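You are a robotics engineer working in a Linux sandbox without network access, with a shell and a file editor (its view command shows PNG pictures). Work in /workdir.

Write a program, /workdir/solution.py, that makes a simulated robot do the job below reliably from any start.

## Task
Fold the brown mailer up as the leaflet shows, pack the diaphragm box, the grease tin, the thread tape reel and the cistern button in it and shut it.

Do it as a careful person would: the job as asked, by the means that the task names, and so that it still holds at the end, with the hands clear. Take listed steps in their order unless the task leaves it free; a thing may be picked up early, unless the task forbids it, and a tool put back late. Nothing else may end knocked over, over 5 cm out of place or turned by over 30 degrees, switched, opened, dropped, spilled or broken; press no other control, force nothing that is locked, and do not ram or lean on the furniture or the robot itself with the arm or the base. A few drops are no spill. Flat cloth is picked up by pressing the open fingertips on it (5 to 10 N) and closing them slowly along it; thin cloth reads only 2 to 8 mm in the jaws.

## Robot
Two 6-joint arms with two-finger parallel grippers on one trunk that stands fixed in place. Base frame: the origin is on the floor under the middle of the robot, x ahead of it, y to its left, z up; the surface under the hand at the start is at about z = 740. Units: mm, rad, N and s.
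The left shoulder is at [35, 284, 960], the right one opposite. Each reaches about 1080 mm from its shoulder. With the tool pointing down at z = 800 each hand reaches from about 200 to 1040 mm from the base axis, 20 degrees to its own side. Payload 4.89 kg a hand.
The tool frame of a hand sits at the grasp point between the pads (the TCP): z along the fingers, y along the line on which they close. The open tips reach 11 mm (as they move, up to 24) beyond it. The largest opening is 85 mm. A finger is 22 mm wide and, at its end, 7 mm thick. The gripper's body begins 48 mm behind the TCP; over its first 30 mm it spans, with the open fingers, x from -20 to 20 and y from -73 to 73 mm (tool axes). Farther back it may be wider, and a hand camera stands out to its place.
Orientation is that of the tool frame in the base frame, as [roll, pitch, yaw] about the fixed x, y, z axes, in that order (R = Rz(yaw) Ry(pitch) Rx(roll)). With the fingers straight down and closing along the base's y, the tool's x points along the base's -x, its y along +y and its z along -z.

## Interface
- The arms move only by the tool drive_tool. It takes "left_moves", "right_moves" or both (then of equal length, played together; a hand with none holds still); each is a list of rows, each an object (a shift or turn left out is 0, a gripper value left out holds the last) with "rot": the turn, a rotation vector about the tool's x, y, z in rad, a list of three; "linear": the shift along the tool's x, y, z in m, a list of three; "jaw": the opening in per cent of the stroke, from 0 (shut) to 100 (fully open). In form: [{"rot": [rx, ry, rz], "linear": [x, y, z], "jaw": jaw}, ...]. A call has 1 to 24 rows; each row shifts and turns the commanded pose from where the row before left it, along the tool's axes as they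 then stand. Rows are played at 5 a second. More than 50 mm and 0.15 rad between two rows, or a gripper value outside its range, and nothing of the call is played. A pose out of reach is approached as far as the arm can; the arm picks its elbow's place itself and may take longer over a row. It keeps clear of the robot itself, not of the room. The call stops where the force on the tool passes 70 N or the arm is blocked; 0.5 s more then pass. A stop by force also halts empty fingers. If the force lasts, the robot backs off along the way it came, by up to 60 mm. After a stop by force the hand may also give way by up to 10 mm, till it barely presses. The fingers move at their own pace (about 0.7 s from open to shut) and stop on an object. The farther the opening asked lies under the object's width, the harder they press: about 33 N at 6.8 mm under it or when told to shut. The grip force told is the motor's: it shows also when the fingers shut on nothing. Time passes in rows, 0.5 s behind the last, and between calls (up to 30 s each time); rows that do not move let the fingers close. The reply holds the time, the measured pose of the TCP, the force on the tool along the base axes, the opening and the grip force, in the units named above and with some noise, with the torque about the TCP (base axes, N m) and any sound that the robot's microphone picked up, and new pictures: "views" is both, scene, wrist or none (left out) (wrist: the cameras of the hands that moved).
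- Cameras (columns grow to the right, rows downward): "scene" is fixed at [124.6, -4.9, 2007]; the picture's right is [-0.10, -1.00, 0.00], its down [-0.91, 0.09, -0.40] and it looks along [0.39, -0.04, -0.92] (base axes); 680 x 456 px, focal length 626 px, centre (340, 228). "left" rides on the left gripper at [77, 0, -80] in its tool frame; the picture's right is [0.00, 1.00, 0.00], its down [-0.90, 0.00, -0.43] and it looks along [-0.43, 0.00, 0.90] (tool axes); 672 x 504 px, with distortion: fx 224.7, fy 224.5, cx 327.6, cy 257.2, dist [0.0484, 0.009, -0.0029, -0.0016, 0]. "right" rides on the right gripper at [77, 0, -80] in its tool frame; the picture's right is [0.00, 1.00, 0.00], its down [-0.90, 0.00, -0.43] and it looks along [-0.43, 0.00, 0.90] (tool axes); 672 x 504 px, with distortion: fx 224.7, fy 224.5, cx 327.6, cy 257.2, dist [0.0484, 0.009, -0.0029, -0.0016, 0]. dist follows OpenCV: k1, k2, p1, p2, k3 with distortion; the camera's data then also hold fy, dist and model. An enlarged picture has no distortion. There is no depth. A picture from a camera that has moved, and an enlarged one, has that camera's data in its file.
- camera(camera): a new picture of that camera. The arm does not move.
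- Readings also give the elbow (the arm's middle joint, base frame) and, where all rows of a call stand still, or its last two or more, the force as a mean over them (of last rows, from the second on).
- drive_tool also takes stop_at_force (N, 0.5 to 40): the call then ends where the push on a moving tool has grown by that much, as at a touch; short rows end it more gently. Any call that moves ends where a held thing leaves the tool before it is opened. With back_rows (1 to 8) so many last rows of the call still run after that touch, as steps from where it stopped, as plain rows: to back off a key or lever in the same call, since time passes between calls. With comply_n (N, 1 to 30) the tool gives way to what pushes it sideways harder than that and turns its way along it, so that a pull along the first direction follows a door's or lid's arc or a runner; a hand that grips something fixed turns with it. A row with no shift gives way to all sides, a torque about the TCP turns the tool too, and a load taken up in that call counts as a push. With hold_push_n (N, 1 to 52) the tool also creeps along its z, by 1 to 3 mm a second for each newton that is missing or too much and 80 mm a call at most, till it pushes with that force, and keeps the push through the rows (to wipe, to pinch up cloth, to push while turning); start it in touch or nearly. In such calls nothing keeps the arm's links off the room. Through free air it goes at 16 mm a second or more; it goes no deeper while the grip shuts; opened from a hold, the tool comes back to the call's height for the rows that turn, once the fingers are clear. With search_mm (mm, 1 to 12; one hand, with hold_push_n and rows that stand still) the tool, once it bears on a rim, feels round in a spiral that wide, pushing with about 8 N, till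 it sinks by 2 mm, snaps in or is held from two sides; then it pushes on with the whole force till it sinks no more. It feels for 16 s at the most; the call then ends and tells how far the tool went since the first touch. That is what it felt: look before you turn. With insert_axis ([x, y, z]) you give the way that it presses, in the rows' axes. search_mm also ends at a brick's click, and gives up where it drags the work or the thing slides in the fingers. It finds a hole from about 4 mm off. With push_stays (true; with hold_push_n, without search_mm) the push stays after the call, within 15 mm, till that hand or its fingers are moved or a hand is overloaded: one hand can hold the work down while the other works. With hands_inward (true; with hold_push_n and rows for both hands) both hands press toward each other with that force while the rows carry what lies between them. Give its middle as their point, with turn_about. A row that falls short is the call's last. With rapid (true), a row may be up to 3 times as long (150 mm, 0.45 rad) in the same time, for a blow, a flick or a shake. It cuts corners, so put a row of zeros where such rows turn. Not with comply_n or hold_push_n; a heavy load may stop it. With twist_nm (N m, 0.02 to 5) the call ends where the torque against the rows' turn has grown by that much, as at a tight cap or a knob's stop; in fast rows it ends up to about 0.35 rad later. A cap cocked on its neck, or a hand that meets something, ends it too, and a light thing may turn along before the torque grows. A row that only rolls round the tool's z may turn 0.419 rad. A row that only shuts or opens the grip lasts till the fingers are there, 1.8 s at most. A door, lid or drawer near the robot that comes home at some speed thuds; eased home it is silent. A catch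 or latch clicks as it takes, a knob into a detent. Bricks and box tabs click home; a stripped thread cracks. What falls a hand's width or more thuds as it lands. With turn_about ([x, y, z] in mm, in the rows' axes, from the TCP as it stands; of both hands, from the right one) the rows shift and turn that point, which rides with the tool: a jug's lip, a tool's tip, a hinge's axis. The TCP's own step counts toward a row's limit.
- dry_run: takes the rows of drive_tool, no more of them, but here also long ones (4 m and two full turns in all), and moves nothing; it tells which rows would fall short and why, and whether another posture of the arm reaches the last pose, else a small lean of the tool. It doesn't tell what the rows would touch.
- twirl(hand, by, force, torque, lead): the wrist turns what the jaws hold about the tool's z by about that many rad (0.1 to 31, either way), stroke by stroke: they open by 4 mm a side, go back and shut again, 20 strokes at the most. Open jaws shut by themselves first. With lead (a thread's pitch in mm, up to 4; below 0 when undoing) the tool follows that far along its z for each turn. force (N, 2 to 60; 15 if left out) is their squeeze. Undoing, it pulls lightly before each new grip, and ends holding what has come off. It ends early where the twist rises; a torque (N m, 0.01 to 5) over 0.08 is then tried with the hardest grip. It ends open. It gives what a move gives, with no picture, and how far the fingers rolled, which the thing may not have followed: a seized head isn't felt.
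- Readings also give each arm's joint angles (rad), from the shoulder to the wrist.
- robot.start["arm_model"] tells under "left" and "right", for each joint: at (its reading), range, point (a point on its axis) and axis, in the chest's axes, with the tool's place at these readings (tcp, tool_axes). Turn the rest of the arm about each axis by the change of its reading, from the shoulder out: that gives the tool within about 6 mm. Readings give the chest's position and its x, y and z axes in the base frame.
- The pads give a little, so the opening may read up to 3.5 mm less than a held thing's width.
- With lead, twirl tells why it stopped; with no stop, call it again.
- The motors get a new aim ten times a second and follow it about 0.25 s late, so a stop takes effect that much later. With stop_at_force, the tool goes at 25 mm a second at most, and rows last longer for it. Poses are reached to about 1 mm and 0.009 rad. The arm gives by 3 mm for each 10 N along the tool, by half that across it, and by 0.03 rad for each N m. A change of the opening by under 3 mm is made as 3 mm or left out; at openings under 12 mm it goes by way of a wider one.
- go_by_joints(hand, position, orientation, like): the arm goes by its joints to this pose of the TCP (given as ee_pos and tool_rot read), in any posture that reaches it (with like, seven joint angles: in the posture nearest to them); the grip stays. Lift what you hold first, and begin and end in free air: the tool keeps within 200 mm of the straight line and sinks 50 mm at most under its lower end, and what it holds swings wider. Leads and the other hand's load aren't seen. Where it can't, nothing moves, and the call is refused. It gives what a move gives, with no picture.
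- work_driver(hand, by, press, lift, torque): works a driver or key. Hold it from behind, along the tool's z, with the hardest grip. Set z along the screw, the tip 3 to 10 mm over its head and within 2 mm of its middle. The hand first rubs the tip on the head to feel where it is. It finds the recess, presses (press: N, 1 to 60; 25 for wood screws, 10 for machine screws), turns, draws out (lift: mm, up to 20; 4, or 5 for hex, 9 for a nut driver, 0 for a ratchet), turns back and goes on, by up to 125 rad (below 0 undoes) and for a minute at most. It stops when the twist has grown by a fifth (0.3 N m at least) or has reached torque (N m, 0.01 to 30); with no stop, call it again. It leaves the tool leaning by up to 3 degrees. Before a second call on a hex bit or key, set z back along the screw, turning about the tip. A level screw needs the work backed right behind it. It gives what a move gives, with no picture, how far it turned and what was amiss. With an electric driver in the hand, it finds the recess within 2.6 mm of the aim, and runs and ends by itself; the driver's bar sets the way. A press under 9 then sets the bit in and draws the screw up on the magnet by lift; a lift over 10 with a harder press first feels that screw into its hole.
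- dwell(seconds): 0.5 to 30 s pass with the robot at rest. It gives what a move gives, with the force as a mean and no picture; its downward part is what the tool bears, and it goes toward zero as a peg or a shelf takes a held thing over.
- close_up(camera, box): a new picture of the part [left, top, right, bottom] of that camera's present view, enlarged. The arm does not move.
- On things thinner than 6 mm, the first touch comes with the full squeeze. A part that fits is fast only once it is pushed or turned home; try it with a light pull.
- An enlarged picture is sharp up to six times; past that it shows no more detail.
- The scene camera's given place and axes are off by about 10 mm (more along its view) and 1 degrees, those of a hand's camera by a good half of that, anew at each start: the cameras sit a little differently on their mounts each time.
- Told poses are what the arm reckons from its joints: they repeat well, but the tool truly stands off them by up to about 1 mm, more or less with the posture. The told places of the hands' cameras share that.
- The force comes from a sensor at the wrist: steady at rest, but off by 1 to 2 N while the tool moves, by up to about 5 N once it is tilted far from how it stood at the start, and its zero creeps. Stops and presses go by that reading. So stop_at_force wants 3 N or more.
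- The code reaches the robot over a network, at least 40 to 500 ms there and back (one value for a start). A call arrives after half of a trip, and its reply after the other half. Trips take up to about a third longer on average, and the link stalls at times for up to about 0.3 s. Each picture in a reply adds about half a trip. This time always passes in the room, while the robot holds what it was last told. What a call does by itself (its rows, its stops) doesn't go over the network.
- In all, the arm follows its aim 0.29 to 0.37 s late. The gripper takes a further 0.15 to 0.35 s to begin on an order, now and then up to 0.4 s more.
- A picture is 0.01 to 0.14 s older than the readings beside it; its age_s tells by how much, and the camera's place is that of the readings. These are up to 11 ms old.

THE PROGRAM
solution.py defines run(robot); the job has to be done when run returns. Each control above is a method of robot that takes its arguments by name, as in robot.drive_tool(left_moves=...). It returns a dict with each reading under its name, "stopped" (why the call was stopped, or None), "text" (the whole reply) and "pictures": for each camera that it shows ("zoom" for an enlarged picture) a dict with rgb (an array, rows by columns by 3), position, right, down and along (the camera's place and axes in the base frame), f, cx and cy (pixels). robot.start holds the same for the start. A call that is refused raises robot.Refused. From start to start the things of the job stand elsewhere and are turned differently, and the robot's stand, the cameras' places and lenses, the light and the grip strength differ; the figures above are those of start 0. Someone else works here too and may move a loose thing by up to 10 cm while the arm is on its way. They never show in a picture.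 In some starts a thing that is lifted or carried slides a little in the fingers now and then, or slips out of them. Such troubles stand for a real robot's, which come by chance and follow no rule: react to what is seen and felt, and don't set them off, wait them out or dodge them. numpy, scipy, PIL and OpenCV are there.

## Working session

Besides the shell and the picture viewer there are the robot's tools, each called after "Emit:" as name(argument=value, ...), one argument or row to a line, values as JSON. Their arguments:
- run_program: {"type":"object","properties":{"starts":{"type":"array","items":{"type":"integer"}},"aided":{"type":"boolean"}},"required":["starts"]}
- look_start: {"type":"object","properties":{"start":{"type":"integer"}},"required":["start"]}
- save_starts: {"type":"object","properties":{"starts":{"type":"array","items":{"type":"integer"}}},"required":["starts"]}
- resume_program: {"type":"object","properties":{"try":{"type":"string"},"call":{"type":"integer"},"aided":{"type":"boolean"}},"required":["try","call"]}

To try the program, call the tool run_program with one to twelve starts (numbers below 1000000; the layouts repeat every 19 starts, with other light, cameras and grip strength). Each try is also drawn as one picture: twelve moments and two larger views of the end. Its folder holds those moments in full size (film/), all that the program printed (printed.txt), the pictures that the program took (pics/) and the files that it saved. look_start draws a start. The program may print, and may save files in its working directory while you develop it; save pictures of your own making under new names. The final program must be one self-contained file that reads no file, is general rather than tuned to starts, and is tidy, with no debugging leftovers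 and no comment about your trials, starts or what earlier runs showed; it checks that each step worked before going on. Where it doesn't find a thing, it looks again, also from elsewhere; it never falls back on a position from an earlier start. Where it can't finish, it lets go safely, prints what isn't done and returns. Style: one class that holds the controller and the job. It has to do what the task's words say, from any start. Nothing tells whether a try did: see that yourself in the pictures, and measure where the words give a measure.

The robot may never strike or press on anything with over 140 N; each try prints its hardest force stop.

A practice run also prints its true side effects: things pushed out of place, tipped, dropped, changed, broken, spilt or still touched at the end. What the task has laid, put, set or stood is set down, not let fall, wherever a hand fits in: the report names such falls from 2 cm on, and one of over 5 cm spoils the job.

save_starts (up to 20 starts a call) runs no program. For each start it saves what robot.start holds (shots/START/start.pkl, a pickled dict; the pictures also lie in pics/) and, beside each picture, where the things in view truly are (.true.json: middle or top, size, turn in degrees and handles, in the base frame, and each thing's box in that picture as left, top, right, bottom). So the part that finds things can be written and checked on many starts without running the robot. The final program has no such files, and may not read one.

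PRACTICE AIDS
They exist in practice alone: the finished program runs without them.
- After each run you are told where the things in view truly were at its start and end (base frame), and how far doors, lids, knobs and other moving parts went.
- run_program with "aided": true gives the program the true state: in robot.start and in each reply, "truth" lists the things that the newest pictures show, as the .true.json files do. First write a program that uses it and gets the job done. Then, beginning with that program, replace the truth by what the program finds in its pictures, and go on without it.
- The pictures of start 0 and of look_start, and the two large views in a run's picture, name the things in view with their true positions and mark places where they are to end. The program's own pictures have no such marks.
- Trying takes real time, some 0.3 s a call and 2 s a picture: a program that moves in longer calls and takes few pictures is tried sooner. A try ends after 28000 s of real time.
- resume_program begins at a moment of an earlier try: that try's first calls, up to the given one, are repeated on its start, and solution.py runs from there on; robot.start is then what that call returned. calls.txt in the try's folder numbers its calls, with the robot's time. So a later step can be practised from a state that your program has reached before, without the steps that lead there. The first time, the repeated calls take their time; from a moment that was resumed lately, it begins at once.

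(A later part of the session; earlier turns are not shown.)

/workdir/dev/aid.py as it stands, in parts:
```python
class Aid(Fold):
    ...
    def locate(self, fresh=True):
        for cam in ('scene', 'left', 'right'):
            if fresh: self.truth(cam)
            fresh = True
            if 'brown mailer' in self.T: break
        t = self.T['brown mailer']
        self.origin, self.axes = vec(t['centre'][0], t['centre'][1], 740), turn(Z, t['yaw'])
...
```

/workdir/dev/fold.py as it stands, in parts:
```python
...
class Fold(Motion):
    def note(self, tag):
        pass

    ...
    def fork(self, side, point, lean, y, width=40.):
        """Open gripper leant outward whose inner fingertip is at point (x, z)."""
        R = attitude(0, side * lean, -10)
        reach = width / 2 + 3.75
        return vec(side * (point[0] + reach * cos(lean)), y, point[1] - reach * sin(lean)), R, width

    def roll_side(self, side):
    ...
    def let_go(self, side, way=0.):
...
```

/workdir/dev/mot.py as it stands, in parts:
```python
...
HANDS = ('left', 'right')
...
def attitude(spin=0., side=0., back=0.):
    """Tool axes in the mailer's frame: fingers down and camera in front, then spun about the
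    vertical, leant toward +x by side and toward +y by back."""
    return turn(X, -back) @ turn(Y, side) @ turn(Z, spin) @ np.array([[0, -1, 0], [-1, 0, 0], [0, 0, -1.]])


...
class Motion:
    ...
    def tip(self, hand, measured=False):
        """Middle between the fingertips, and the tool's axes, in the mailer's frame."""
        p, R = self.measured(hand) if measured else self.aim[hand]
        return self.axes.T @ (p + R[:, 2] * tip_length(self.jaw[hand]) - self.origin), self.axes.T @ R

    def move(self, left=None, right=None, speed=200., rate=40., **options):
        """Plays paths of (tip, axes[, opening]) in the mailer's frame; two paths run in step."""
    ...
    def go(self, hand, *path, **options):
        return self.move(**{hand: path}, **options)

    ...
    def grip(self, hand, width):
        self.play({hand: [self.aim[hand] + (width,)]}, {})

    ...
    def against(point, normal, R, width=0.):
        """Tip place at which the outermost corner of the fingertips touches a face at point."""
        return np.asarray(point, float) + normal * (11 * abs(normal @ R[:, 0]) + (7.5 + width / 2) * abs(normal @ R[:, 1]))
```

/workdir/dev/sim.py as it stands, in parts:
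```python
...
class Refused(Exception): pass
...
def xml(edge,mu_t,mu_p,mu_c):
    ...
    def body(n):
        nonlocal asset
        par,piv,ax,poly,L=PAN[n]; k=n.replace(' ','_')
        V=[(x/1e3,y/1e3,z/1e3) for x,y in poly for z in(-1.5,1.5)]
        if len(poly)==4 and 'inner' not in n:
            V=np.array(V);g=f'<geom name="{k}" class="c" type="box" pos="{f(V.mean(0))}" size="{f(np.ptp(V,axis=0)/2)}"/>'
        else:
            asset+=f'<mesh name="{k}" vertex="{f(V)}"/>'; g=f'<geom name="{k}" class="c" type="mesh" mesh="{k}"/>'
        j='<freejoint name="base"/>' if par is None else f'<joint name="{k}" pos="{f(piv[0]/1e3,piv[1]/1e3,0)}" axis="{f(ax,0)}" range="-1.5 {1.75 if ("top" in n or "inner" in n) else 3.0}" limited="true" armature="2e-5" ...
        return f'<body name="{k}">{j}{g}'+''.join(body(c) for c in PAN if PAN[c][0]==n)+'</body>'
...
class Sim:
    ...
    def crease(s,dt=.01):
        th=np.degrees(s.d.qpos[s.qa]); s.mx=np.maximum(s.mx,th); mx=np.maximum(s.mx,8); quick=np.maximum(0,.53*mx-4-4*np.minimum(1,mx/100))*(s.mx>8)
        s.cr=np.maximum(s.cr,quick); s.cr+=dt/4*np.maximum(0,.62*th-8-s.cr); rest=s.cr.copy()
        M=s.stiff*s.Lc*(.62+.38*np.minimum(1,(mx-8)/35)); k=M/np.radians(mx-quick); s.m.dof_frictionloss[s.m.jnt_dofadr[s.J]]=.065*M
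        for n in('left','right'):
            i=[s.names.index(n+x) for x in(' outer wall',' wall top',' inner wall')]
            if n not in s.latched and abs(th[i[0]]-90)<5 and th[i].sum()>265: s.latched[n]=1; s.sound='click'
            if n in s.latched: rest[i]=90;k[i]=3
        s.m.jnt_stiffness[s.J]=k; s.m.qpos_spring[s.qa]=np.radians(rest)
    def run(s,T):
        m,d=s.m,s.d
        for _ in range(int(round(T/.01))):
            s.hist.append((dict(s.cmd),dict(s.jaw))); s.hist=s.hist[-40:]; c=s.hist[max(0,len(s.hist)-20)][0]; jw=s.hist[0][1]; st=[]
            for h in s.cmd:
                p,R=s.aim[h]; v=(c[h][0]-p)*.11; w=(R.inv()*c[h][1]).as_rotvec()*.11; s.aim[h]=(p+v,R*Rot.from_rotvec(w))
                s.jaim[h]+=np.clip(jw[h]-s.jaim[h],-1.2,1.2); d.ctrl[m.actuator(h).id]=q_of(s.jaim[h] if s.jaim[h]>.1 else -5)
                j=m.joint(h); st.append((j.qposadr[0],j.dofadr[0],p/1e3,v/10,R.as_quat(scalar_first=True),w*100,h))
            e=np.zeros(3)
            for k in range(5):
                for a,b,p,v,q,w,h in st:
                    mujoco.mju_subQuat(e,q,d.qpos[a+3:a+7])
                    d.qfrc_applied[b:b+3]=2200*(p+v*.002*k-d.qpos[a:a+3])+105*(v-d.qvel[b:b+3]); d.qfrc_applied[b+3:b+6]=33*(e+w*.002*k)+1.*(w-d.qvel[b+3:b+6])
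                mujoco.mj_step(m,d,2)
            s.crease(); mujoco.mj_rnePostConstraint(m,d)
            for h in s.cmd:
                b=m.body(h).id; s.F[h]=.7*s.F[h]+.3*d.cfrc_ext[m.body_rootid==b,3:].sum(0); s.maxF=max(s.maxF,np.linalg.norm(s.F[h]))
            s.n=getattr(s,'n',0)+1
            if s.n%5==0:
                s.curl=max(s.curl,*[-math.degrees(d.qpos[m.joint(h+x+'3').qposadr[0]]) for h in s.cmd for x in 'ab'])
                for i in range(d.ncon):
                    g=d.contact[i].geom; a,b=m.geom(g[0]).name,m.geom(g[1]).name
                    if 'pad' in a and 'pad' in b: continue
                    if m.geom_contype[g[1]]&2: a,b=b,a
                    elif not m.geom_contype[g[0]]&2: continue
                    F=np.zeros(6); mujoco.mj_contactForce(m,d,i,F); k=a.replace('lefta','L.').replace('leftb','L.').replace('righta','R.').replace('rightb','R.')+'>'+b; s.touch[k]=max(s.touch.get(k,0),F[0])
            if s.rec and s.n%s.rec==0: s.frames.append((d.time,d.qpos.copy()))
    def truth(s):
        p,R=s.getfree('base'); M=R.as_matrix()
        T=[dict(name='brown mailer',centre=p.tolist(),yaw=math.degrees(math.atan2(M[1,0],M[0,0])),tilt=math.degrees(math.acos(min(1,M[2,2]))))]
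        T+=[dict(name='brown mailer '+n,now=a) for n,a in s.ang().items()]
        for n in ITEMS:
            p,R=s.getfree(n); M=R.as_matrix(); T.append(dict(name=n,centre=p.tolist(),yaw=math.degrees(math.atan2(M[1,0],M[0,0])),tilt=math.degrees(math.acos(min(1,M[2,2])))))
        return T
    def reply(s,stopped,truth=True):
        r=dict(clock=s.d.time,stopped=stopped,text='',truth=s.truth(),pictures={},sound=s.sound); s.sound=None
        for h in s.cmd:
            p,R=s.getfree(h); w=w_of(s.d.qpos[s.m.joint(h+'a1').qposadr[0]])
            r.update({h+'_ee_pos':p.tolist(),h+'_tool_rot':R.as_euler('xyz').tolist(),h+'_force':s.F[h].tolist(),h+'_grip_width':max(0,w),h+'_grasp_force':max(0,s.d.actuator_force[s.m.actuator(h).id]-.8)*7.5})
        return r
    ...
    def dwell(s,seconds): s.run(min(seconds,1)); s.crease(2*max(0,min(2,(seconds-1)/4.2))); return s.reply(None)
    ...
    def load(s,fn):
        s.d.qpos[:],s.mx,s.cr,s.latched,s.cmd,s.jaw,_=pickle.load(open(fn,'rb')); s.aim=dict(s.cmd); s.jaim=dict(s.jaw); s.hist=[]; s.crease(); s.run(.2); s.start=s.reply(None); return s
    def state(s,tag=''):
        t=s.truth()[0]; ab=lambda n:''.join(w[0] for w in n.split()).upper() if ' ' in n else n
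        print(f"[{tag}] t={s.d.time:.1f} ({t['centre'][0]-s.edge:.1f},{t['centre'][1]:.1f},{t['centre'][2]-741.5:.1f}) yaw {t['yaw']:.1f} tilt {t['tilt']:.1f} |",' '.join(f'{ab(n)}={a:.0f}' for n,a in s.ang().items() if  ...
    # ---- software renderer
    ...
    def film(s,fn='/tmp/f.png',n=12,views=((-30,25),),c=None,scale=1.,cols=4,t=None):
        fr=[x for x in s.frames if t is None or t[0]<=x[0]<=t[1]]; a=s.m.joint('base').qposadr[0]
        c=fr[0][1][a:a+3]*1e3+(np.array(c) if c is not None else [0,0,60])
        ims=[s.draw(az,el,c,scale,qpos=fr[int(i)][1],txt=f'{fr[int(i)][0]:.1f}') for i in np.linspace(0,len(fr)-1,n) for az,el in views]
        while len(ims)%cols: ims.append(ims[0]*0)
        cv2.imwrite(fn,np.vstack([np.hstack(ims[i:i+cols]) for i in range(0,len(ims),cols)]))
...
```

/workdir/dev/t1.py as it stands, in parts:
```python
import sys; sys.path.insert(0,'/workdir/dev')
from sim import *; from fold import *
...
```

```bash
cd /workdir; cat dev/mot.py dev/fold.py dev/aid.py
```

```text
import math
import re
import numpy as np
from scipy.spatial.transform import Rotation as Rot

HANDS = ('left', 'right')
X, Y, Z = np.eye(3)


def vec(*v):
    return np.array(v, float)


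def unit(v):
    v = np.asarray(v, float)
    return v / np.linalg.norm(v)


def turn(axis, deg):
    return Rot.from_rotvec(unit(axis) * math.radians(deg)).as_matrix()


def sin(deg):
    return math.sin(math.radians(deg))


def cos(deg):
    return math.cos(math.radians(deg))


def attitude(spin=0., side=0., back=0.):
    """Tool axes in the mailer's frame: fingers down and camera in front, then spun about the
    vertical, leant toward +x by side and toward +y by back."""
    return turn(X, -back) @ turn(Y, side) @ turn(Z, spin) @ np.array([[0, -1, 0], [-1, 0, 0], [0, 0, -1.]])


def tip_length(width):
    """How far the fingertips reach beyond the TCP at this opening."""
    return math.sqrt(57.5 ** 2 - (width / 2 - 5.7) ** 2) - 33


class Trouble(Exception):
    pass


class Motion:
    def __init__(self, robot):
        self.robot = robot
        self.now = robot.start
        self.carrying = False
        self.aim = {h: self.measured(h) for h in HANDS}
        self.jaw = {h: min(85., self.now[h + '_grip_width']) for h in HANDS}
        self.origin, self.axes = vec(0, 0, 740), turn(Z, -90)

    def measured(self, hand):
        return vec(*self.now[hand + '_ee_pos']), Rot.from_euler('xyz', self.now[hand + '_tool_rot']).as_matrix()

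    def force(self, hand):
        return self.axes.T @ vec(*self.now[hand + '_force'])

    def tip(self, hand, measured=False):
        """Middle between the fingertips, and the tool's axes, in the mailer's frame."""
        p, R = self.measured(hand) if measured else self.aim[hand]
        return self.axes.T @ (p + R[:, 2] * tip_length(self.jaw[hand]) - self.origin), self.axes.T @ R

    def move(self, left=None, right=None, speed=200., rate=40., **options):
        """Plays paths of (tip, axes[, opening]) in the mailer's frame; two paths run in step."""
        paths = {h: p for h, p in zip(HANDS, (left, right)) if p}
        at = {h: self.tip(h) + (self.jaw[h],) for h in paths}
        steps = {h: [] for h in paths}
        for i in range(max(map(len, paths.values()))):
            goal, count = {}, 1
            for h, path in paths.items():
                point = path[min(i, len(path) - 1)]
                p, R = np.asarray(point[0], float), at[h][1] if point[1] is None else point[1]
                spin = Rot.from_matrix(at[h][1].T @ R).as_rotvec()
                goal[h] = p, R, point[2] if len(point) > 2 else at[h][2], spin
                way = np.linalg.norm(p - at[h][0])
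                count = max(count, math.ceil(way * 5 / speed - 1e-6), math.ceil((way + 25 * np.linalg.norm(spin)) / 36),
                            math.ceil(math.degrees(np.linalg.norm(spin)) * 5 / rate - 1e-6))
            for h, (p, R, width, spin) in goal.items():
                p0, R0, width0 = at[h]
                for k in np.arange(1, count + 1) / count:
                    Rk = self.axes @ R0 @ Rot.from_rotvec(spin * k).as_matrix()
                    reach = tip_length(width0) * (1 - k) + tip_length(width) * k
                    steps[h].append((self.origin + self.axes @ (p0 + (p - p0) * k) - Rk[:, 2] * reach, Rk, width))
                at[h] = p, R, width
        done = 0
        while done < len(steps[h]):
            stopped = self.play({h: s[done:done + 24] for h, s in steps.items()}, options)
            if not stopped:
                done += 24
            elif 'left the tool' in stopped and not self.carrying:
                done += max(0, int(re.search(r'row (\d+)', stopped).group(1)) - 1) if 'row' in stopped else 0
            elif 'stop_at_force' in options:
                return False
            else:
                raise Trouble(stopped)
        return True

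    def play(self, steps, options):
        moves = {}
        for h, poses in steps.items():
            (p0, R0), rows = self.aim[h], []
            for p, R, width in poses:
                rows.append({'linear': (R0.T @ (p - p0) / 1000).tolist(), 'rot': Rot.from_matrix(R0.T @ R).as_rotvec().tolist()})
                if width != self.jaw[h]:
                    rows[-1]['jaw'], self.jaw[h] = width / .85, width
                p0, R0 = p, R
            moves[h + '_moves'], self.aim[h] = rows, (p0, R0)
        self.now = self.robot.drive_tool(**moves, **options)
        extra = [l for l in self.now['text'].split('\n') if l and not l.startswith(('clock', 'left', 'right', 'chest'))]
        if extra and not (self.now['stopped'] and ('stop_at_force' in options or 'left the tool' in self.now['stopped'])):
            print('   TEXT', ' '.join(extra)[:300])
        if self.now['stopped']:
            for h in steps:
                self.aim[h] = self.measured(h)
        return self.now['stopped']

    def go(self, hand, *path, **options):
        return self.move(**{hand: path}, **options)

    def shift(self, hand, *offset, **options):
        return self.go(hand, (self.tip(hand)[0] + offset, None), **options)

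    def grip(self, hand, width):
        self.play({hand: [self.aim[hand] + (width,)]}, {})

    @staticmethod
    def against(point, normal, R, width=0.):
        """Tip place at which the outermost corner of the fingertips touches a face at point."""
        return np.asarray(point, float) + normal * (11 * abs(normal @ R[:, 0]) + (7.5 + width / 2) * abs(normal @ R[:, 1]))
from mot import *


MIDDLE = vec(0, 75, 0)


class Fold(Motion):
    def note(self, tag):
        pass

    def locate(self):
        t = {t['name']: t for t in self.robot.camera(camera='scene')['truth']}['brown mailer']
        self.origin, self.axes = vec(t['centre'][0], t['centre'][1], 740), turn(Z, t['yaw'])

    def cages(self):
        """Pairs of (fingertip place, way out) in notches of the outline that hold the blank between them."""
        neck, corner, tuck = (vec(115, 113.8, 0), vec(24, 6, 0)), (vec(150.3, -65.7, 0), vec(11, -11, 0)), (vec(90.5, 218.6, 0), vec(11, 8, 0))
        flip = lambda notch: tuple(v * (-1, 1, 1) for v in notch)
        pairs = [(flip(neck), neck), (flip(corner), tuck), (flip(tuck), corner)]
        return pairs + [pair[::-1] for pair in pairs]

    def plan_stroke(self, middle, yaw, goal):
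        """The cage and the turn that bring the blank furthest toward its goal."""
        wanted = (-90 - yaw + 180) % 360 - 180
        best = None
        for rank, pair in enumerate(self.cages()):
            places = [middle + turn(Z, yaw) @ (notch[0] + notch[1] - MIDDLE) for notch in pair]
            line = places[0] - places[1]
            slant = math.degrees(math.atan2(-line[0], line[1]))
            far = max(np.linalg.norm((p - (60, y, 0))[:2]) for p, y in zip(places, (420, -420)))
            swing = np.clip(slant + wanted, -52, 52) - slant
            cost = abs(wanted - swing) + 10 * max(0, abs(slant) - 54) + 10 * max(0, far - 905) + 2 * (rank % 3 > 0)
            if best is None or cost < best[0]:
                best = cost, pair, swing
        return best[1], best[2], abs(wanted - best[2]) < .5

    def carry_blank(self, goal):
        for _ in range(6):
            self.locate()
            yaw = math.degrees(math.atan2(self.axes[1, 0], self.axes[0, 0]))
            middle = self.origin + self.axes @ MIDDLE
            print('blank', np.round(middle - goal, 1), round(yaw, 1))
            if abs(yaw + 90) < 1.3 and abs(middle[0] - goal[0]) < 2.1 and abs(middle[1] - goal[1]) < 15:
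                return
            pair, swing, last = self.plan_stroke(middle, yaw, goal)
            R = attitude(spin=0 if cos(yaw + swing / 2 + 90) > 0 else 180)
            self.move(*[[(p + out + 90 * Z, R, 0), (p + out + 8 * Z, R)] for p, out in pair], rate=42)
            self.move(*[[(p + out + .7 * Z, R), (p + .7 * Z, R)] for p, out in pair], speed=40)
            way = self.axes.T @ (goal + (0 if last else 25) * X - middle)
            count = max(2, math.ceil(abs(swing) / 5))
            paths = [[(MIDDLE + way * k + turn(Z, swing * k) @ (p - MIDDLE) + .7 * Z, turn(Z, swing * k) @ R)
                      for k in np.arange(1, count + 1) / count] for p, _ in pair]
            self.move(*paths, speed=110)
            self.move(*[[(path[-1][0] + turn(Z, swing) @ out / 3, None), (path[-1][0] + turn(Z, swing) @ out / 3 + 90 * Z, None)]
                        for path, (_, out) in zip(paths, pair)])
        raise Trouble('the blank could not be brought to the table edge')

    def pin(self, hand, x, y, R, depth=7.):
        self.go(hand, (self.against((x, y, 3 - depth), Z, R), R), speed=50)

    def unpin(self, hand):
        p = self.tip(hand)[0]
        self.go(hand, ((p[0], p[1], 15), None), ((p[0], p[1], 75), None))

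    def behind_lid(self, angle, x=None, reach=None, gap=0.):
        """Fingertip behind the back wall or the lid when that stands at angle."""
        R = attitude(-90, np.interp(angle, (50, 100), (55, 20)), np.interp(angle, (25, 80, 95, 140), (0, 36, 36, 0)))
        x = np.interp(angle, (20, 70, 100, 115), (104, 92, 40, 20)) if x is None else x
        reach = np.interp(angle, (70, 100, 120, 140), (112, 100, 95, 37)) if reach is None else reach
        out = vec(0, sin(angle), -cos(angle))
        point = vec(x, 56.5 + reach * cos(angle), 1.5 + reach * sin(angle)) + (1.5 + gap) * out
        return self.against(point, out, R), R

    def fold_back_wall(self):
        up, rod = attitude(), attitude(-90, 55)
        self.move(left=[((0, -100, 120), up, 60), ((0, -100, 12), up)], right=[((170, 168, 120), rod, 0), ((155, 168, 30), rod)])
        self.go('left', ((0, -100, -7), up), speed=40)
        self.go('right', ((145, 168, 13), rod), ((106, 168, 13), rod), speed=100)
        self.go('left', ((0, -100, 3), up), speed=15)
        leant = attitude(back=-18)
        self.go('left', ((0, -100, 25), up), ((15, -12, 35), leant, 75))
        self.pin('left', 15, -12, leant, 10)
        self.go('right', *[self.behind_lid(a) for a in range(10, 111, 10)], speed=100)
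        self.go('right', *[self.behind_lid(a) for a in range(100, 39, -10)], speed=100)
        flank = attitude(-90, -18)
        self.go('left', ((15, -12, 15), leant), ((15, -20, 40), leant), ((-172, -10, 50), flank), ((-172, 0, 15), flank), rate=42)
        self.pin('left', -172, 0, flank, 16)
        self.go('right', *[self.behind_lid(a) for a in range(50, 141, 10)], speed=100)
        self.go('right', self.behind_lid(140, gap=-10), speed=30)
        self.robot.dwell(seconds=9)
        self.note('pressed')
        self.go('right', *[self.behind_lid(a, 20, 37 if a > 105 else 60) for a in range(140, 89, -10)], self.behind_lid(80, 70, 90), self.behind_lid(65, 110, 100),
                ((170, 130, 100), attitude(-90, 45, 15)), ((210, 110, 130), attitude(-45, 30)), speed=130)
        self.go('left', ((-172, 0, 30), flank), ((-172, -10, 120), flank, 0))
        self.note('release')

    def before_front_wall(self, angle, gap=0., x=40.):
        """Fingertip under or before the front wall when that stands at angle."""
        lean = np.interp(angle, (60, 110), (30, 0))
        R = attitude(0, 18, -lean)
        along, out = vec(0, -cos(angle), sin(angle)), vec(0, -sin(angle), -cos(angle))
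        hinge = vec(x, -56.5, 1.5)
        if angle < 90 - lean:
            face, down = vec(0, cos(lean), sin(lean)), vec(0, sin(lean), -cos(lean))
            return hinge + 48 * along + 1.5 * out + 14 * down - (11 + gap) * face, R
        return self.against(hinge + np.interp(angle, (100, 160), (34, 38)) * along + (1.5 + gap) * out, out, R), R

    def fold_front_wall(self):
        post = attitude(0, -18, -4)
        start, R = self.before_front_wall(0, 2)
        self.move(left=[((-90, -15, 120), post, 0), ((-25, 0, 20), post)],
                  right=[((200, -40, 150), attitude(0, 18)), (start + (20, -25, 100), attitude(0, 18, -15))])
        self.pin('left', -25, 0, post, 17)
        self.go('right', (start + (0, -16, 20), R), (start + (0, -10, -10), R), (start + (0, 0, -8), R), speed=120)
        self.go('right', *[self.before_front_wall(a) for a in range(0, 61, 10)], speed=50)
        self.go('right', *[self.before_front_wall(a) for a in range(70, 141, 10)], speed=60)
        self.go('right', self.before_front_wall(140, -10), speed=30)
        self.robot.dwell(seconds=9)
        self.note('pressed')
        self.go('right', *[self.before_front_wall(a) for a in range(140, 69, -10)], self.before_front_wall(70, 15), speed=80)
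        self.unpin('left')
        self.note('release')

    def outside_ear(self, side, end, angle, gap=0.):
        """Fingertip outside an ear (side: +1 right, end: +1 back) when that is turned in by angle."""
        R = attitude(0, side * 40, np.interp(angle, (10, 70), (0, -24)) if end > 0 else 0)
        along, out = vec(side * cos(angle), -end * sin(angle), 0), vec(side * sin(angle), end * cos(angle), 0)
        return self.against(vec(side * 89.8, end * 56.5, 17) + np.interp(angle, (0, 90), (30, 34)) * along + (1.5 + gap) * out, out, R), R

    def fold_ears(self, side):
        work, other = HANDS[::-side]
        post = attitude(0, -side * 18, -6)
        start, R = self.outside_ear(side, -1, 0, 22)
        self.move(**{other: [((-side * 60, -10, 110), post, 0), ((-side * 25, 0, 20), post)], work: [(start + (side * 40, -10, 100), R, 0)]})
        self.pin(other, -side * 25, 0, post, 10)
        self.go(work, (start, R))
        self.go(work, *[self.outside_ear(side, -1, a) for a in range(0, 161, 16)], speed=60)
        self.note('front ear')
        start, R = self.outside_ear(side, 1, 0, 16)
        self.go(work, *[self.outside_ear(side, -1, a) for a in (130, 110, 90)], ((side * 135, -10, 22), R), ((side * 172, 30, 22), R),
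                ((side * 172, start[1], 22), R), (start, R), speed=120)
        self.go(work, *[self.outside_ear(side, 1, a) for a in range(0, 161, 16)], speed=60)
        self.note('back ear')
        self.go(work, *[self.outside_ear(side, 1, a) for a in (130, 110, 90)], ((side * 140, 0, 30), None), ((side * 160, -10, 110), attitude(0, side * 25)), speed=120)
        self.unpin(other)
        self.note('ears')

    def slide_tray(self, x):
        """Takes the tray by its front wall and slides it, square to the table's edge, until its middle is at x."""
        R = attitude(90, 8)
        self.move(left=[((-200, -20, 150), attitude(0, -15))], right=[((60, -60, 120), R, 36), ((38, -60, 70), R), ((34, -59, 22), R)])
        self.go('right', ((34, -56.5, 22), R, 6))
        self.grip('right', 0)
        self.note('wall held')
        self.origin, self.axes = vec(x, self.origin[1], self.origin[2]), turn(Z, -90)
        self.go('right', ((34, -56.5, 22), R), speed=70)
        self.grip('right', 30)
        self.go('right', ((44, -58, 100), R))

    def fork(self, side, point, lean, y, width=40.):
        """Open gripper leant outward whose inner fingertip is at point (x, z)."""
        R = attitude(0, side * lean, -10)
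        reach = width / 2 + 3.75
        return vec(side * (point[0] + reach * cos(lean)), y, point[1] - reach * sin(lean)), R, width

    def roll_side(self, side):
        work, other = HANDS[::-side]
        post = attitude(-side * 90, -side * 20, -4)
        self.move(**{other: [((-side * 60, -10, 120), post, 0), ((-side * 30, 6, 20), post)],
                     work: [self.fork(side, (220, 120), 40, -46, 0), self.fork(side, (220, 25), 58, -48, 0)]})
        self.pin(other, -side * 38, 6, post, 14)
        self.go(work, self.fork(side, (210, -20), 58, -48, 0), self.fork(side, (175, -20), 58, -48, 0), speed=100)
        path = []
        for a in range(0, 91, 10):
            reach, off = 80, np.interp(a, (0, 30, 90), (16, 6, 3))
            path.append(self.fork(side, (93.3 + reach * cos(a) + off * sin(a), 1.5 + reach * sin(a) - off * cos(a)), 58, np.interp(a, (35, 80), (-46, 0)), 40 * (a > 60)))
        self.go(work, *path, speed=80)
        self.note('upright')
        self.go(work, self.fork(side, (84, 82), 58, 0), self.fork(side, (70, 78), 50, 0), self.fork(side, (61, 68), 40, 0), self.fork(side, (57, 56), 32, 0), speed=50)
        self.note('level')
        self.go(work, self.fork(side, (56, 44), 20, 0), self.fork(side, (56, 32), 8, 0), self.fork(side, (57, 14), 0, 0), speed=50)
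        self.note('down')
        up = attitude(back=-10)
        for width, x in ((28, 85), (16, 89)):
            self.go(work, ((side * x, 0, 12), up), ((side * x, 0, 11), up, width))
            self.note(width)
        self.go(work, ((side * 90, 0, 10), up))
        self.grip(work, 0)
        self.note('pinched')
        self.go(other, (self.tip(other)[0] + 70 * Z, post), ((-side * 90, -20, 140), attitude(0, -side * 20)))

    def let_go(self, side, way=0.):
        work = HANDS[::-side][0]
        if way:
            self.shift(work, 0, way, 0, speed=80)
            self.origin = self.origin + way * self.axes[:, 1]
        self.grip(work, 24)
        self.go(work, ((side * 90, -12, 80), None), ((side * 130, -20, 130), attitude(0, side * 15)))
        self.note('side')

    def lid_frame(self, wall, lid):
        """Moves the frame so that the lid stands upright in it, as on a square tray."""
        hinge = self.origin + self.axes @ (0, 56.5 + 47.9 * cos(wall), 1.5 + 47.9 * sin(wall))
        self.axes = self.axes @ turn(X, wall + lid - 90)
        self.origin = hinge - self.axes @ (0, 56.5, 49.4)

    def fold_wing(self, side):
        """Turns a wing in with the front finger and pinches it flat on the lid."""
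        hand, R = HANDS[::-side][0], attitude(-side * 90, side * 60)
        arc = [((side * (87.4 + 27 * cos(a) + 1.5 * sin(a)), 77.5 - 27 * sin(a) + 1.5 * cos(a), 98), R, 27) for a in range(0, 91, 15)]
        self.go(hand, ((side * 150, 92, 115), R, 27), ((side * 114, 92, 98), R))
        self.go(hand, *arc, ((side * 40, 50.5, 96), R), speed=60)
        self.go(hand, ((side * 40, 54, 96), R, 12))
        self.grip(hand, 0)
        self.note('wing')

    def outside_flap(self, angle, gap=0.):
        R, along, out = attitude(0, -30), vec(0, -sin(angle), cos(angle)), vec(0, cos(angle), sin(angle))
        return self.against(vec(-5, 56.5, 159) + 31 * along + (1.5 + gap) * out, out, R), R

    def crease_lid(self):
        R = attitude(-90, 55)
        start = self.outside_flap(0, 16)
        self.move(left=[((-200, 20, 240), start[1], 0)], right=[((190, 20, 200), R, 44), ((150, 56.5, 175), R)])
        self.go('right', ((61, 56.5, 112), R), speed=100)
        self.grip('right', 0)
        self.note('lid held')
        self.go('left', (start[0] + (-60, 0, 50), None), start)
        self.go('left', *[self.outside_flap(a) for a in range(0, 126, 15)], self.outside_flap(125), speed=60)
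        self.robot.dwell(seconds=6)
        self.note('flap')
        self.go('left', *[self.outside_flap(a) for a in (105, 85, 65)], self.outside_flap(60, 20), ((-170, 70, 200), attitude(45, -45)), speed=130)
        self.fold_wing(-1)
        self.grip('right', 30)
        self.go('right', ((150, 56.5, 170), R))
        self.fold_wing(1)
        self.move(*[[((side * 42, 58.5 - width / 2, 97), None, width) for width in range(16, 45, 4)] + [((side * 42, 36.5, 97), None, 70)] for side in (-1, 1)])
        self.move(*[[((side * 140, 36.5, 120), None), ((side * 190, 10, 170), attitude(-side * 45, side * 30))] for side in (-1, 1)])
        self.note('creased')

    def on_lid(self, angle, gap=0.):
        """Open hand with its front finger on the lid; from 60 degrees on its rear finger backs the back wall."""
        lean = np.interp(angle, (0, 60, 90), (15, 40, 10))
        along, out, across = vec(0, -sin(angle), cos(angle)), vec(0, cos(angle), sin(angle)), vec(0, cos(lean), -sin(lean))
        reach = np.interp(angle, (0, 20, 40, 60, 90), (100, 96, 76, 39, 43))
        tip = vec(0, 56.5, 49.4) + reach * along + (1.5 + gap) * out + across * (23 + 7.5 * (out @ across > 0))
        return tip, attitude(-90, 0, lean), 46

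    def on_flap(self, lid, flap, reach=30., gap=0.):
        R, angle = attitude(0, -18, -33), lid + flap
        along, out = vec(0, -sin(angle), cos(angle)), vec(0, cos(angle), sin(angle))
        return self.against(vec(0, 56.5 - 109.6 * sin(lid), 49.4 + 109.6 * cos(lid)) + reach * along + (1.5 + gap) * out, out, R), R

    def shut(self):
        start, (above, R) = self.on_lid(-8, gap=18), self.on_flap(58, 55, gap=14)
        self.move(left=[((-130, -80, 130), attitude(0, -18, -20), 0), ((-20, -85, 55), R), ((0, -72, 32), R)],
                  right=[((170, 90, 220), start[1], 46), (start[0] + (0, 15, 45), None), start])
        self.go('right', *[self.on_lid(a) for a in range(-8, 41, 8)], speed=70)
        self.go('left', ((-20, -125, 50), R), ((-20, -125, above[2]), R))
        self.go('right', self.on_lid(50), self.on_lid(60), speed=50)
        self.note('half')
        self.go('left', (above, R), *[self.on_flap(60, a) for a in range(60, 111, 10)], self.on_flap(60, 112), speed=60)
        self.note('flap in')
        steps = ((65, 110, 30), (70, 107, 26), (75, 104, 19), (79, 101, 12))
        self.move(left=[self.on_flap(*step) for step in steps], right=[self.on_lid(step[0] + 1) for step in steps], speed=30)
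        self.note('entered')
        self.go('left', ((-15, -85, 68), R), ((-130, -90, 130), attitude(0, -18, -20)))
        self.go('right', self.on_lid(86), self.on_lid(90), self.on_lid(90, gap=-2), speed=25)
        self.robot.dwell(seconds=8)
        self.note('pressed')
        self.go('right', self.on_lid(90, gap=10), ((150, -40, 170), None))
        self.note('shut')
        self.robot.dwell(seconds=8)
        self.note('later')
class Aid(Fold):
    edge = 520
    def truth(self, cam='scene'):
        r = self.robot.camera(camera=cam); tr = r['truth']; tr = tr['things'] if isinstance(tr, dict) else tr
        self.T = {t['name'].replace('brown mailer ', ''): t for t in tr}
        if 'scene' in r['pictures']: self.sc = r['pictures']['scene']
        return self.T
    def locate(self, fresh=True):
        for cam in ('scene', 'left', 'right'):
            if fresh: self.truth(cam)
            fresh = True
            if 'brown mailer' in self.T: break
        t = self.T['brown mailer']
        self.origin, self.axes = vec(t['centre'][0], t['centre'][1], 740), turn(Z, t['yaw'])
    def zoom(self, half=200, p=(0, 20, 40)):
        if not hasattr(self, 'sc'): self.truth()
        c = self.sc; d = self.origin + self.axes @ p - c['position']; z = d @ c['along']
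        u = c['cx'] + c['f'] * (d @ c['right']) / z; v = c['cy'] + c['f'] * (d @ c['down']) / z; a = half * c['f'] / z
        r = self.robot.close_up(camera='scene', box=[max(0, int(u - a)), max(0, int(v - a * .67)), min(680, int(u + a)), min(456, int(v + a * .67))])
        tr = r['truth']; tr = tr['things'] if isinstance(tr, dict) else tr
        self.T = {t['name'].replace('brown mailer ', ''): t for t in tr}
    def note(self, tag, cam=None):
        if tag in ('pressed', 'front ear', 'back ear', 'wall held', 28): return
        if tag in ('level', 'down', 16, 'pinched'): cam = 'right' if self.tip('right')[0][0] > 60 else 'left'
        self.truth(cam) if cam else self.zoom()
        m = self.T.get('brown mailer'); ab = lambda n: ''.join(w[0] for w in n.split()).upper() if ' ' in n else n
        print(f"[{tag}] t={self.now['clock']:.0f}", f"({m['centre'][0] - self.edge:.0f},{m['centre'][1]:.0f},{m['centre'][2]:.0f}) {m['yaw']:.0f} {m['tilt']}" if m else '', '|',
              ' '.join(f"{ab(n)}={t['now']:.0f}" for n, t in sorted(self.T.items()) if abs(t.get('now', 0)) > 1.5), '|',
              *[','.join(f'{v:.0f}' for v in self.force(h)) for h in HANDS])
```

```bash
cd /workdir; cat runs/023_start18/calls.txt | tail -30 | cut -c1-200; cat runs/023_start18/printed.txt | tail -30; ls runs/023_start18 runs/023_start18/pics | head -60
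```

```text
69 153.4 s drive_tool
70 153.4 s camera
71 155.0 s drive_tool
72 156.4 s drive_tool
73 156.5 s camera
74 157.5 s drive_tool
75 158.8 s drive_tool
76 158.9 s camera
77 162.5 s drive_tool
78 163.9 s drive_tool
79 165.8 s drive_tool
80 165.9 s close_up
81 166.1 s camera
82 170.1 s drive_tool
83 171.5 s drive_tool
84 172.5 s drive_tool
85 176.4 s drive_tool
86 176.5 s close_up
87 178.8 s drive_tool
88 178.9 s camera
89 180.9 s drive_tool
90 180.9 s camera
91 182.5 s drive_tool
92 184.1 s drive_tool
93 184.1 s camera
94 185.2 s drive_tool
95 186.5 s drive_tool
96 186.6 s camera
97 190.2 s drive_tool
98 190.2 s close_up
[release] t=59 (55,43,742) -90 0 | LBE=-7 RBE=-7 RLW=14 | 0,0,0 1,-1,0
[release] t=86 (57,43,741) -89 0 | BW=84 FW=85 LBE=-7 LFE=-7 RFE=-7 | 0,-0,0 0,-1,0
[ears] t=107 (57,43,741) -89 0 | BW=80 FW=79 LBE=-7 LFE=-7 RFE=80 RLW=14 | 0,-0,0 0,-1,0
[ears] t=127 (58,44,741) -89 0 | BW=80 FW=80 LFE=78 RBE=76 RLW=14 | -0,-0,0 0,-1,-0
[upright] t=149 (15,43,741) -90 0 | BW=77 FW=82 LBE=78 LFE=78 RBE=88 RIW=4 RLW=14 ROW=84 RWT=5 | 7,-5,30 1,-1,1
[level] t=151 (15,43,741) -90 0 | BW=78 FW=81 LBE=78 LFE=78 RBE=104 RFE=110 RIW=14 ROW=93 RWT=66 | 7,-4,29 3,-2,4
[down] t=153 (15,43,741) -90 0 | BW=79 FW=80 LBE=78 LFE=78 RBE=89 RFE=89 RIW=94 ROW=88 RWT=54 | 7,-4,29 -1,0,1
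[16] t=156 (15,42,741) -90 0 | BW=80 FW=81 LBE=78 LFE=78 RBE=89 RFE=89 RIW=114 ROW=90 RWT=55 | 8,-4,30 -13,2,-4
[pinched] t=159 (15,42,741) -90 0 | BW=81 FW=81 LBE=78 LFE=78 RBE=90 RFE=90 RIW=122 ROW=90 RWT=58 | 7,-3,29 -6,1,1
[side] t=166 (-33,-8,849) -80 50 | LBE=77 LFE=78 RBE=89 RFE=89 RIW=109 ROW=89 RWT=48 | 0,0,0 0,-0,-0
[upright] t=176 (-109,-64,706) 10 30 | BW=82 FW=82 LFE=78 RBE=90 RFE=90 RIW=120 RLW=14 ROW=90 RWT=59 | 0,-1,1 0,-1,0
[level] t=179 (-110,-64,706) 10 30 | BW=82 FW=82 RBE=90 RFE=90 RIW=120 RLW=14 ROW=90 RWT=59 | -0,-0,1 0,-1,0
[down] t=181 (-109,-64,706) 10 30 | BW=82 FW=82 RBE=90 RFE=90 RIW=120 RLW=14 ROW=90 RWT=59 | -1,0,1 0,-0,-0
[16] t=184 (-109,-64,706) 10 30 | BW=82 FW=82 RBE=90 RFE=90 RIW=120 RLW=14 ROW=90 RWT=59 | -0,1,1 0,-1,0
[pinched] t=186 (-109,-64,706) 10 30 | BW=82 FW=82 RBE=90 RFE=90 RIW=120 RLW=14 ROW=90 RWT=59 | -0,0,1 0,-1,0
   TEXT stops so far: 1, the hardest at 88 N stopped in row 14 (right hand): the force on the tool passed its limit at 88 N (the readings are from after the stop); the commanded pose is now the measured one
TROUBLE stopped in row 14 (right hand): the force on the tool passed its limit at 88 N (the readings are from after the stop); the commanded pose is now the measured one
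[x] t=190 (-228,-158,307) -112 133 |  | -0,1,0 0,0,-0
runs/023_start18:
calls.txt
film
film.png
pics
printed.txt
solution.py

runs/023_start18/pics:
009_scene.json
009_scene.png
010_scene.json
010_scene.png
035_zoom.json
035_zoom.png
048_zoom.json
048_zoom.png
049_scene.json
049_scene.png
061_zoom.json
061_zoom.png
073_zoom.json
073_zoom.png
081_scene.json
081_scene.png
087_zoom.json
087_zoom.png
089_right.json
089_right.png
091_right.json
091_right.png
094_right.json
094_right.png
098_right.json
098_right.png
103_zoom.json
103_zoom.png
104_scene.json
104_scene.png
110_zoom.json
110_zoom.png
112_left.json
112_left.png
114_left.json
114_left.png
117_left.json
117_left.png
121_left.json
121_left.png
123_zoom.json
123_zoom.png
```

```bash
cd /workdir; python3 - <<'E'
import re
s=open('dev/sim.py').read()
s=s.replace('''range="-1.5 {1.75 if ("top" in n or "inner" in n) else 3.0}"''','range="-1.5 3.0"')
s=s.replace("abs(th[i[0]]-90)<5 and th[i].sum()>265:","abs(th[i[0]]-90)<5 and th[i].sum()>265 and th[i[1]]>80:")
open('dev/sim.py','w').write(s)
E
ls /tmp/st_*; cat > dev/t2.py <<'E'
import sys; sys.path.insert(0,'/workdir/dev')
from sim import *; from fold import *
s=Sim(); s.load('/tmp/st_P.pkl')
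w=float(sys.argv[1])
for n in('front wall','back wall'):
    i=s.names.index(n); s.mx[i]=(w+8)/.62-1; s.cr[i]=w
s.run(1); s.start=s.reply(None); s.state('start'); s.rec=10
j=Fold(s); j.note=s.state; j.locate()
try: j.roll_side(1)
except (Trouble,RuntimeError) as e: print('TROUBLE',e); s.state()
s.film(**{**dict(n=12,views=((0,5),),scale=1.8,c=[0,-80,40]),**eval('dict('+(sys.argv[2] if len(sys.argv)>2 else '')+')')})
E
timeout 300 python3 dev/t2.py 80
```

```text
/tmp/st_B.pkl
/tmp/st_C.pkl
/tmp/st_E.pkl
/tmp/st_F.pkl
/tmp/st_L.pkl
/tmp/st_P.pkl
/tmp/st_R.pkl
/tmp/st_S.pkl
[start] t=1.5 (16.4,1.7,-0.0) yaw -90.0 tilt 0.0 | FW=85 BW=76 lid=3 RFE=79 RBE=78 RLW=12 LFE=79 LBE=78 | F [0. 0. 0.] [0. 0. 0.] |  
[upright] t=11.7 (16.6,3.0,-0.2) yaw -89.9 tilt 0.1 | FW=81 BW=76 lid=3 RFE=88 RBE=88 RLW=12 ROW=84 RWT=6 RIW=5 LFE=79 LBE=78 | F [-0.1  0.3 29.2] [-0.3 -1.6 -0.1] | L.pad>base:29 R.fol2>right_inner_wall:2 R.pad>right_inner_wall:2 
[level] t=13.7 (16.6,3.5,-0.2) yaw -89.9 tilt 0.1 | FW=81 BW=78 lid=3 RFE=93 RBE=97 RLW=12 ROW=91 RWT=61 RIW=28 LFE=79 LBE=78 | F [ 0.2  0.5 29.2] [-0.3 -1.2  4. ] | L.pad>base:29 R.pad>right_inner_wall:4 
[down] t=15.5 (16.6,3.3,-0.2) yaw -89.9 tilt 0.1 | FW=82 BW=81 lid=3 RFE=89 RBE=89 RLW=12 ROW=87 RWT=74 RIW=74 LFE=79 LBE=78 | F [-0.1 -0.1 29.2] [-0.   2.3  1.1] | L.pad>base:29 R.pad>right_inner_wall:5 
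[28] t=16.5 (16.7,2.9,-0.2) yaw -89.9 tilt 0.1 | FW=82 BW=81 lid=3 RFE=89 RBE=89 RLW=12 ROW=88 RWT=72 RIW=90 LFE=79 LBE=78 | F [-0.2 -0.6 29.2] [ 0.   3.2 -0.8] | L.pad>base:29 R.pad>right_inner_wall:5 
[16] t=17.5 (16.7,2.6,-0.2) yaw -89.8 tilt 0.1 | FW=82 BW=82 lid=3 RFE=89 RBE=89 RLW=12 ROW=89 RWT=73 RIW=102 LFE=79 LBE=78 | F [-0.  -0.7 29.2] [ 0.   2.9 -0.1] | L.pad>base:29 R.pad>right_inner_wall:4 R.pad>right_outer_wall:1 
[pinched] t=19.3 (16.7,2.4,-0.2) yaw -89.8 tilt 0.1 | FW=83 BW=83 lid=3 RFE=89 RBE=89 RLW=12 ROW=90 RWT=70 RIW=111 LFE=79 LBE=78 | F [ 0.  -0.3 29.2] [-0.3  1.4  0.9] | L.pad>base:29 R.pad>right_inner_wall:25 R.pad>right_outer_wall:16 
```

```bash
cd /workdir; python3 - <<'E'
s=open('dev/fold.py').read()
a=s.index("        self.go(work, self.fork(side, (84, 82), 58, 0)"); b=s.index("        self.note('down')")
s=s[:a]+'''        self.go(work, *[self.fork(side, point, 58, 0) for point in ((90, 77), (83, 68), (79, 60), (78, 50))], speed=30)
        self.note('root')
        self.robot.dwell(seconds=4)
        self.go(work, self.fork(side, (70, 51), 50, 0), self.fork(side, (60, 51), 40, 0), speed=30)
        self.note('level')
        self.go(work, self.fork(side, (58, 42), 20, 0), self.fork(side, (58, 32), 8, 0), self.fork(side, (58, 14), 0, 0), speed=50)
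'''+s[b:]
open('dev/fold.py','w').write(s)
E
timeout 300 python3 dev/t2.py 80; timeout 300 python3 dev/t2.py 74 | tail -4
```

```text
[start] t=1.5 (16.4,1.7,-0.0) yaw -90.0 tilt 0.0 | FW=85 BW=76 lid=3 RFE=79 RBE=78 RLW=12 LFE=79 LBE=78 | F [0. 0. 0.] [0. 0. 0.] |  
[upright] t=11.7 (16.6,3.0,-0.2) yaw -89.9 tilt 0.1 | FW=81 BW=76 lid=3 RFE=88 RBE=88 RLW=12 ROW=84 RWT=6 RIW=5 LFE=79 LBE=78 | F [-0.1  0.3 29.2] [-0.3 -1.6 -0.1] | L.pad>base:29 R.fol2>right_inner_wall:2 R.pad>right_inner_wall:2 
[root] t=13.9 (16.5,3.7,-0.3) yaw -90.0 tilt 0.2 | FW=74 BW=74 lid=3 RFE=117 RBE=117 RLW=12 ROW=98 RWT=27 LFE=79 LBE=78 | F [-0.2  0.7 29.1] [-0.1 -2.4 20.2] | L.pad>base:29 R.pad>right_inner_wall:14 R.pad>right_wall_top:8 
[level] t=16.3 (16.6,4.3,-0.2) yaw -90.1 tilt 0.2 | FW=54 BW=53 lid=3 RFE=131 RBE=130 RLW=12 ROW=115 RWT=24 RIW=2 LFE=79 LBE=78 | F [-0.   0.7 29.1] [-0.7 -4.3  8.5] | L.pad>base:29 R.pad>right_wall_top:9 R.pad>right_inner_wall:13 
[down] t=18.3 (16.7,3.3,-0.2) yaw -89.9 tilt 0.2 | FW=61 BW=61 lid=3 RFE=159 RBE=159 RLW=12 ROW=107 RWT=88 RIW=4 LFE=79 LBE=78 | F [ 0.1 -1.3 29.2] [2.  2.9 7.8] | L.pad>base:30 R.pad>right_wall_top:9 R.pad>right_inner_wall:38 CURL 28
[28] t=19.3 (16.7,3.1,-0.2) yaw -89.9 tilt 0.2 | FW=70 BW=68 lid=3 RFE=167 RBE=167 RLW=12 ROW=97 RWT=107 RIW=7 LFE=79 LBE=78 | F [-0.3 -0.9 29.1] [0.3 2.3 8. ] | L.pad>base:29 R.pad>right_inner_wall:10 CURL 32
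[16] t=20.3 (16.7,2.9,-0.2) yaw -89.9 tilt 0.2 | FW=71 BW=68 lid=3 RFE=164 RBE=163 RLW=12 ROW=87 RWT=117 RIW=8 LFE=79 LBE=78 | F [-0.4 -0.6 29.1] [0.2 1.  7.3] | L.pad>base:29 R.pad>right_inner_wall:9 R.pad>right_outer_wall:4 CURL 36
[pinched] t=22.1 (16.7,3.5,-0.2) yaw -89.7 tilt 0.2 | FW=73 BW=72 lid=3 RFE=164 RBE=163 RLW=12 ROW=87 RWT=157 RIW=-2 LFE=79 LBE=78 | F [-0.3  1.  29.1] [ 0.7 -9.3  8.3] | L.pad>base:29 R.pad>right_outer_wall:20 R.pad>right_inner_wall:14 R.pad>right_wall_top:43 CURL 41
[down] t=18.3 (16.8,2.8,-0.2) yaw -89.8 tilt 0.2 | FW=56 BW=56 lid=3 RFE=156 RBE=156 RLW=12 ROW=108 RWT=86 RIW=4 LFE=79 LBE=78 | F [ 0.  -1.5 29.2] [2.3 3.2 8. ] | L.pad>base:29 R.pad>right_wall_top:9 R.pad>right_inner_wall:38 CURL 28
[28] t=19.3 (16.7,2.5,-0.2) yaw -89.8 tilt 0.2 | FW=64 BW=61 lid=3 RFE=165 RBE=164 RLW=12 ROW=100 RWT=103 RIW=5 LFE=79 LBE=78 | F [-0.1 -1.1 29.1] [ 0.3  3.8 10.1] | L.pad>base:29 R.pad>right_inner_wall:12 CURL 32
[16] t=20.3 (16.7,2.4,-0.2) yaw -89.8 tilt 0.2 | FW=65 BW=62 lid=3 RFE=162 RBE=161 RLW=12 ROW=88 RWT=116 RIW=7 LFE=79 LBE=78 | F [-0.2 -0.7 29.2] [0.2 1.1 7.9] | L.pad>base:29 R.pad>right_inner_wall:11 R.pad>right_outer_wall:2 CURL 36
[pinched] t=22.1 (16.7,3.0,-0.2) yaw -89.7 tilt 0.2 | FW=68 BW=66 lid=3 RFE=163 RBE=162 RLW=12 ROW=88 RWT=156 RIW=-2 LFE=79 LBE=78 | F [-0.1  0.9 29.1] [ 0.5 -8.9  8.8] | L.pad>base:29 R.pad>right_outer_wall:22 R.pad>right_inner_wall:15 R.pad>right_wall_top:42 CURL 40
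```

```bash
cd /workdir; python3 - <<'E'
s=open('dev/sim.py').read()
s=s.replace("            if s.rec and s.n%s.rec==0: s.frames","            if s.n%20==0: s.hands_gap()\n            if s.rec and s.n%s.rec==0: s.frames")
s=s.replace("    def truth(s):",'''    def hands_gap(s):
        m,d=s.m,s.d
        if not hasattr(s,'hg'): s.hg=[[g for g in range(m.ngeom) if m.body_rootid[m.geom_bodyid[g]]==m.body(h).id] for h in s.cmd]; s.gap=(99,'')
        A,B=s.hg; D=np.linalg.norm(d.geom_xpos[A][:,None]-d.geom_xpos[B][None],axis=2)-m.geom_rbound[A][:,None]-m.geom_rbound[B][None]
        for i,k in zip(*np.nonzero(D<.03)):
            v=mujoco.mj_geomDistance(m,d,A[i],B[k],.03,None)*1e3
            if v<min(29.9,s.gap[0]): s.gap=(v,m.geom(A[i]).name+'/'+m.geom(B[k]).name)
    def truth(s):''')
s=s.replace("""f'CURL {s.curl:.0f}' if s.curl>3 else ''); s.curl=0;""","""f'CURL {s.curl:.0f}' if s.curl>3 else '',f'GAP {s.gap[0]:.0f} {s.gap[1]}' if s.gap[0]<30 else ''); s.gap=(99,''); s.curl=0;""")
open('dev/sim.py','w').write(s)
s=open('dev/fold.py').read()
a=s.index("        self.go(work, *[self.fork(side, point, 58, 0) for point in ((90, 77)"); b=s.index("    def let_go(")
s=s[:a]+'''        self.go(work, self.fork(side, (84, 82), 58, 0), self.fork(side, (70, 78), 50, 0), self.fork(side, (61, 68), 40, 0), self.fork(side, (57, 56), 32, 0), speed=50)
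        self.note('level')
        self.go(work, self.fork(side, (56, 44), 20, 0), self.fork(side, (56, 32), 8, 0), self.fork(side, (57, 14), 0, 0), speed=50)
        self.note('down')
        up = attitude(back=-10)
        for width, x in ((28, 85), (16, 89)):
            self.go(work, ((side * x, 0, 12), up), ((side * x, 0, 11), up, width))
        self.press_side(side)

    def press_side(self, side):
        work, other = HANDS[::-side]
        R = attitude(0, -side * 40, -13)
        top = self.against((side * 88, 18, 51), Z, R)
        self.go(other, (self.tip(other)[0] * (1, 1, 0) + 75 * Z, None))
        self.move(**{work: [((side * 90, -22, 13), attitude(back=-25))], other: [((side * 10, 12, 85), R)]})
        self.grip(work, 11)
        self.go(other, (top + 20 * Z, R), (top + 8 * Z, R))
        self.note('above')
        self.go(other, (top - 8 * Z, R), speed=15)
        self.note('pressed top')
        self.grip(work, 0)
        self.note('pinched')
        self.go(other, (top + 20 * Z, R), ((-side * 90, -20, 140), attitude(0, -side * 20)))

'''+s[b:]
open('dev/fold.py','w').write(s)
E
timeout 300 python3 dev/t2.py 80 "t=(18,28),views=((0,15),(90,15)),scale=1,c=[0,-60,80]"
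```

```text
[start] t=1.5 (16.4,1.7,-0.0) yaw -90.0 tilt 0.0 | FW=85 BW=76 lid=3 RFE=79 RBE=78 RLW=12 LFE=79 LBE=78 | F [0. 0. 0.] [0. 0. 0.] |   
[upright] t=11.7 (16.6,3.0,-0.2) yaw -89.9 tilt 0.1 | FW=81 BW=76 lid=3 RFE=88 RBE=88 RLW=12 ROW=84 RWT=6 RIW=5 LFE=79 LBE=78 | F [-0.1  0.3 29.2] [-0.3 -1.6 -0.1] | L.pad>base:29 R.fol2>right_inner_wall:2 R.pad>right_inner_wall:2  
[level] t=13.7 (16.6,3.5,-0.2) yaw -89.9 tilt 0.1 | FW=81 BW=78 lid=3 RFE=93 RBE=97 RLW=12 ROW=91 RWT=61 RIW=28 LFE=79 LBE=78 | F [ 0.2  0.5 29.2] [-0.3 -1.2  4. ] | L.pad>base:29 R.pad>right_inner_wall:4  
[down] t=15.5 (16.6,3.3,-0.2) yaw -89.9 tilt 0.1 | FW=82 BW=81 lid=3 RFE=89 RBE=89 RLW=12 ROW=87 RWT=74 RIW=74 LFE=79 LBE=78 | F [-0.1 -0.1 29.2] [-0.   2.3  1.1] | L.pad>base:29 R.pad>right_inner_wall:5  
[above] t=23.8 (-2.2,1.8,1.5) yaw -90.5 tilt 1.6 | FW=83 BW=82 lid=-3 TF=38 RFE=89 RBE=89 RLW=12 ROW=90 RWT=74 RIW=107 LFE=79 LBE=78 | F [-0.4  0.1  0.1] [ 0.4 -0.4  0.9] | L.pad>base:29 R.pad>right_inner_wall:35 R.pad>right_outer_wall:34 L.coup>left_lid_wing:0 leftpalm>lid:0 L.ox>tuck_flap:24 leftpalm>tuck_flap:6  GAP 10 leftbdrv/rightbox
[pressed top] t=25.6 (-2.2,1.4,0.4) yaw -90.2 tilt 0.5 | FW=83 BW=82 lid=-3 TF=38 RFE=89 RBE=89 RLW=12 ROW=89 RWT=78 RIW=103 LFE=79 LBE=78 | F [-1.1  2.6  7.7] [ 0.3 -1.2 -2.1] | L.ox>tuck_flap:1 R.pad>right_outer_wall:5 R.pad>right_inner_wall:5 L.pad>right_inner_wall:4 L.pad>right_wall_top:5  GAP 0 leftbfol/rightpalm
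[pinched] t=26.6 (-1.5,0.8,0.1) yaw -90.5 tilt 0.2 | FW=83 BW=82 lid=-4 TF=37 RFE=89 RBE=89 RLW=12 ROW=89 RWT=77 RIW=104 LFE=79 LBE=77 | F [-0.6  2.5  6.2] [ 0.4 -2.3 -1.8] | L.ox>tuck_flap:1 R.pad>right_outer_wall:18 L.pad>right_wall_top:5 L.pad>right_inner_wall:3 R.pad>right_inner_wall:19  GAP 0 leftpalm/rightpalm
```

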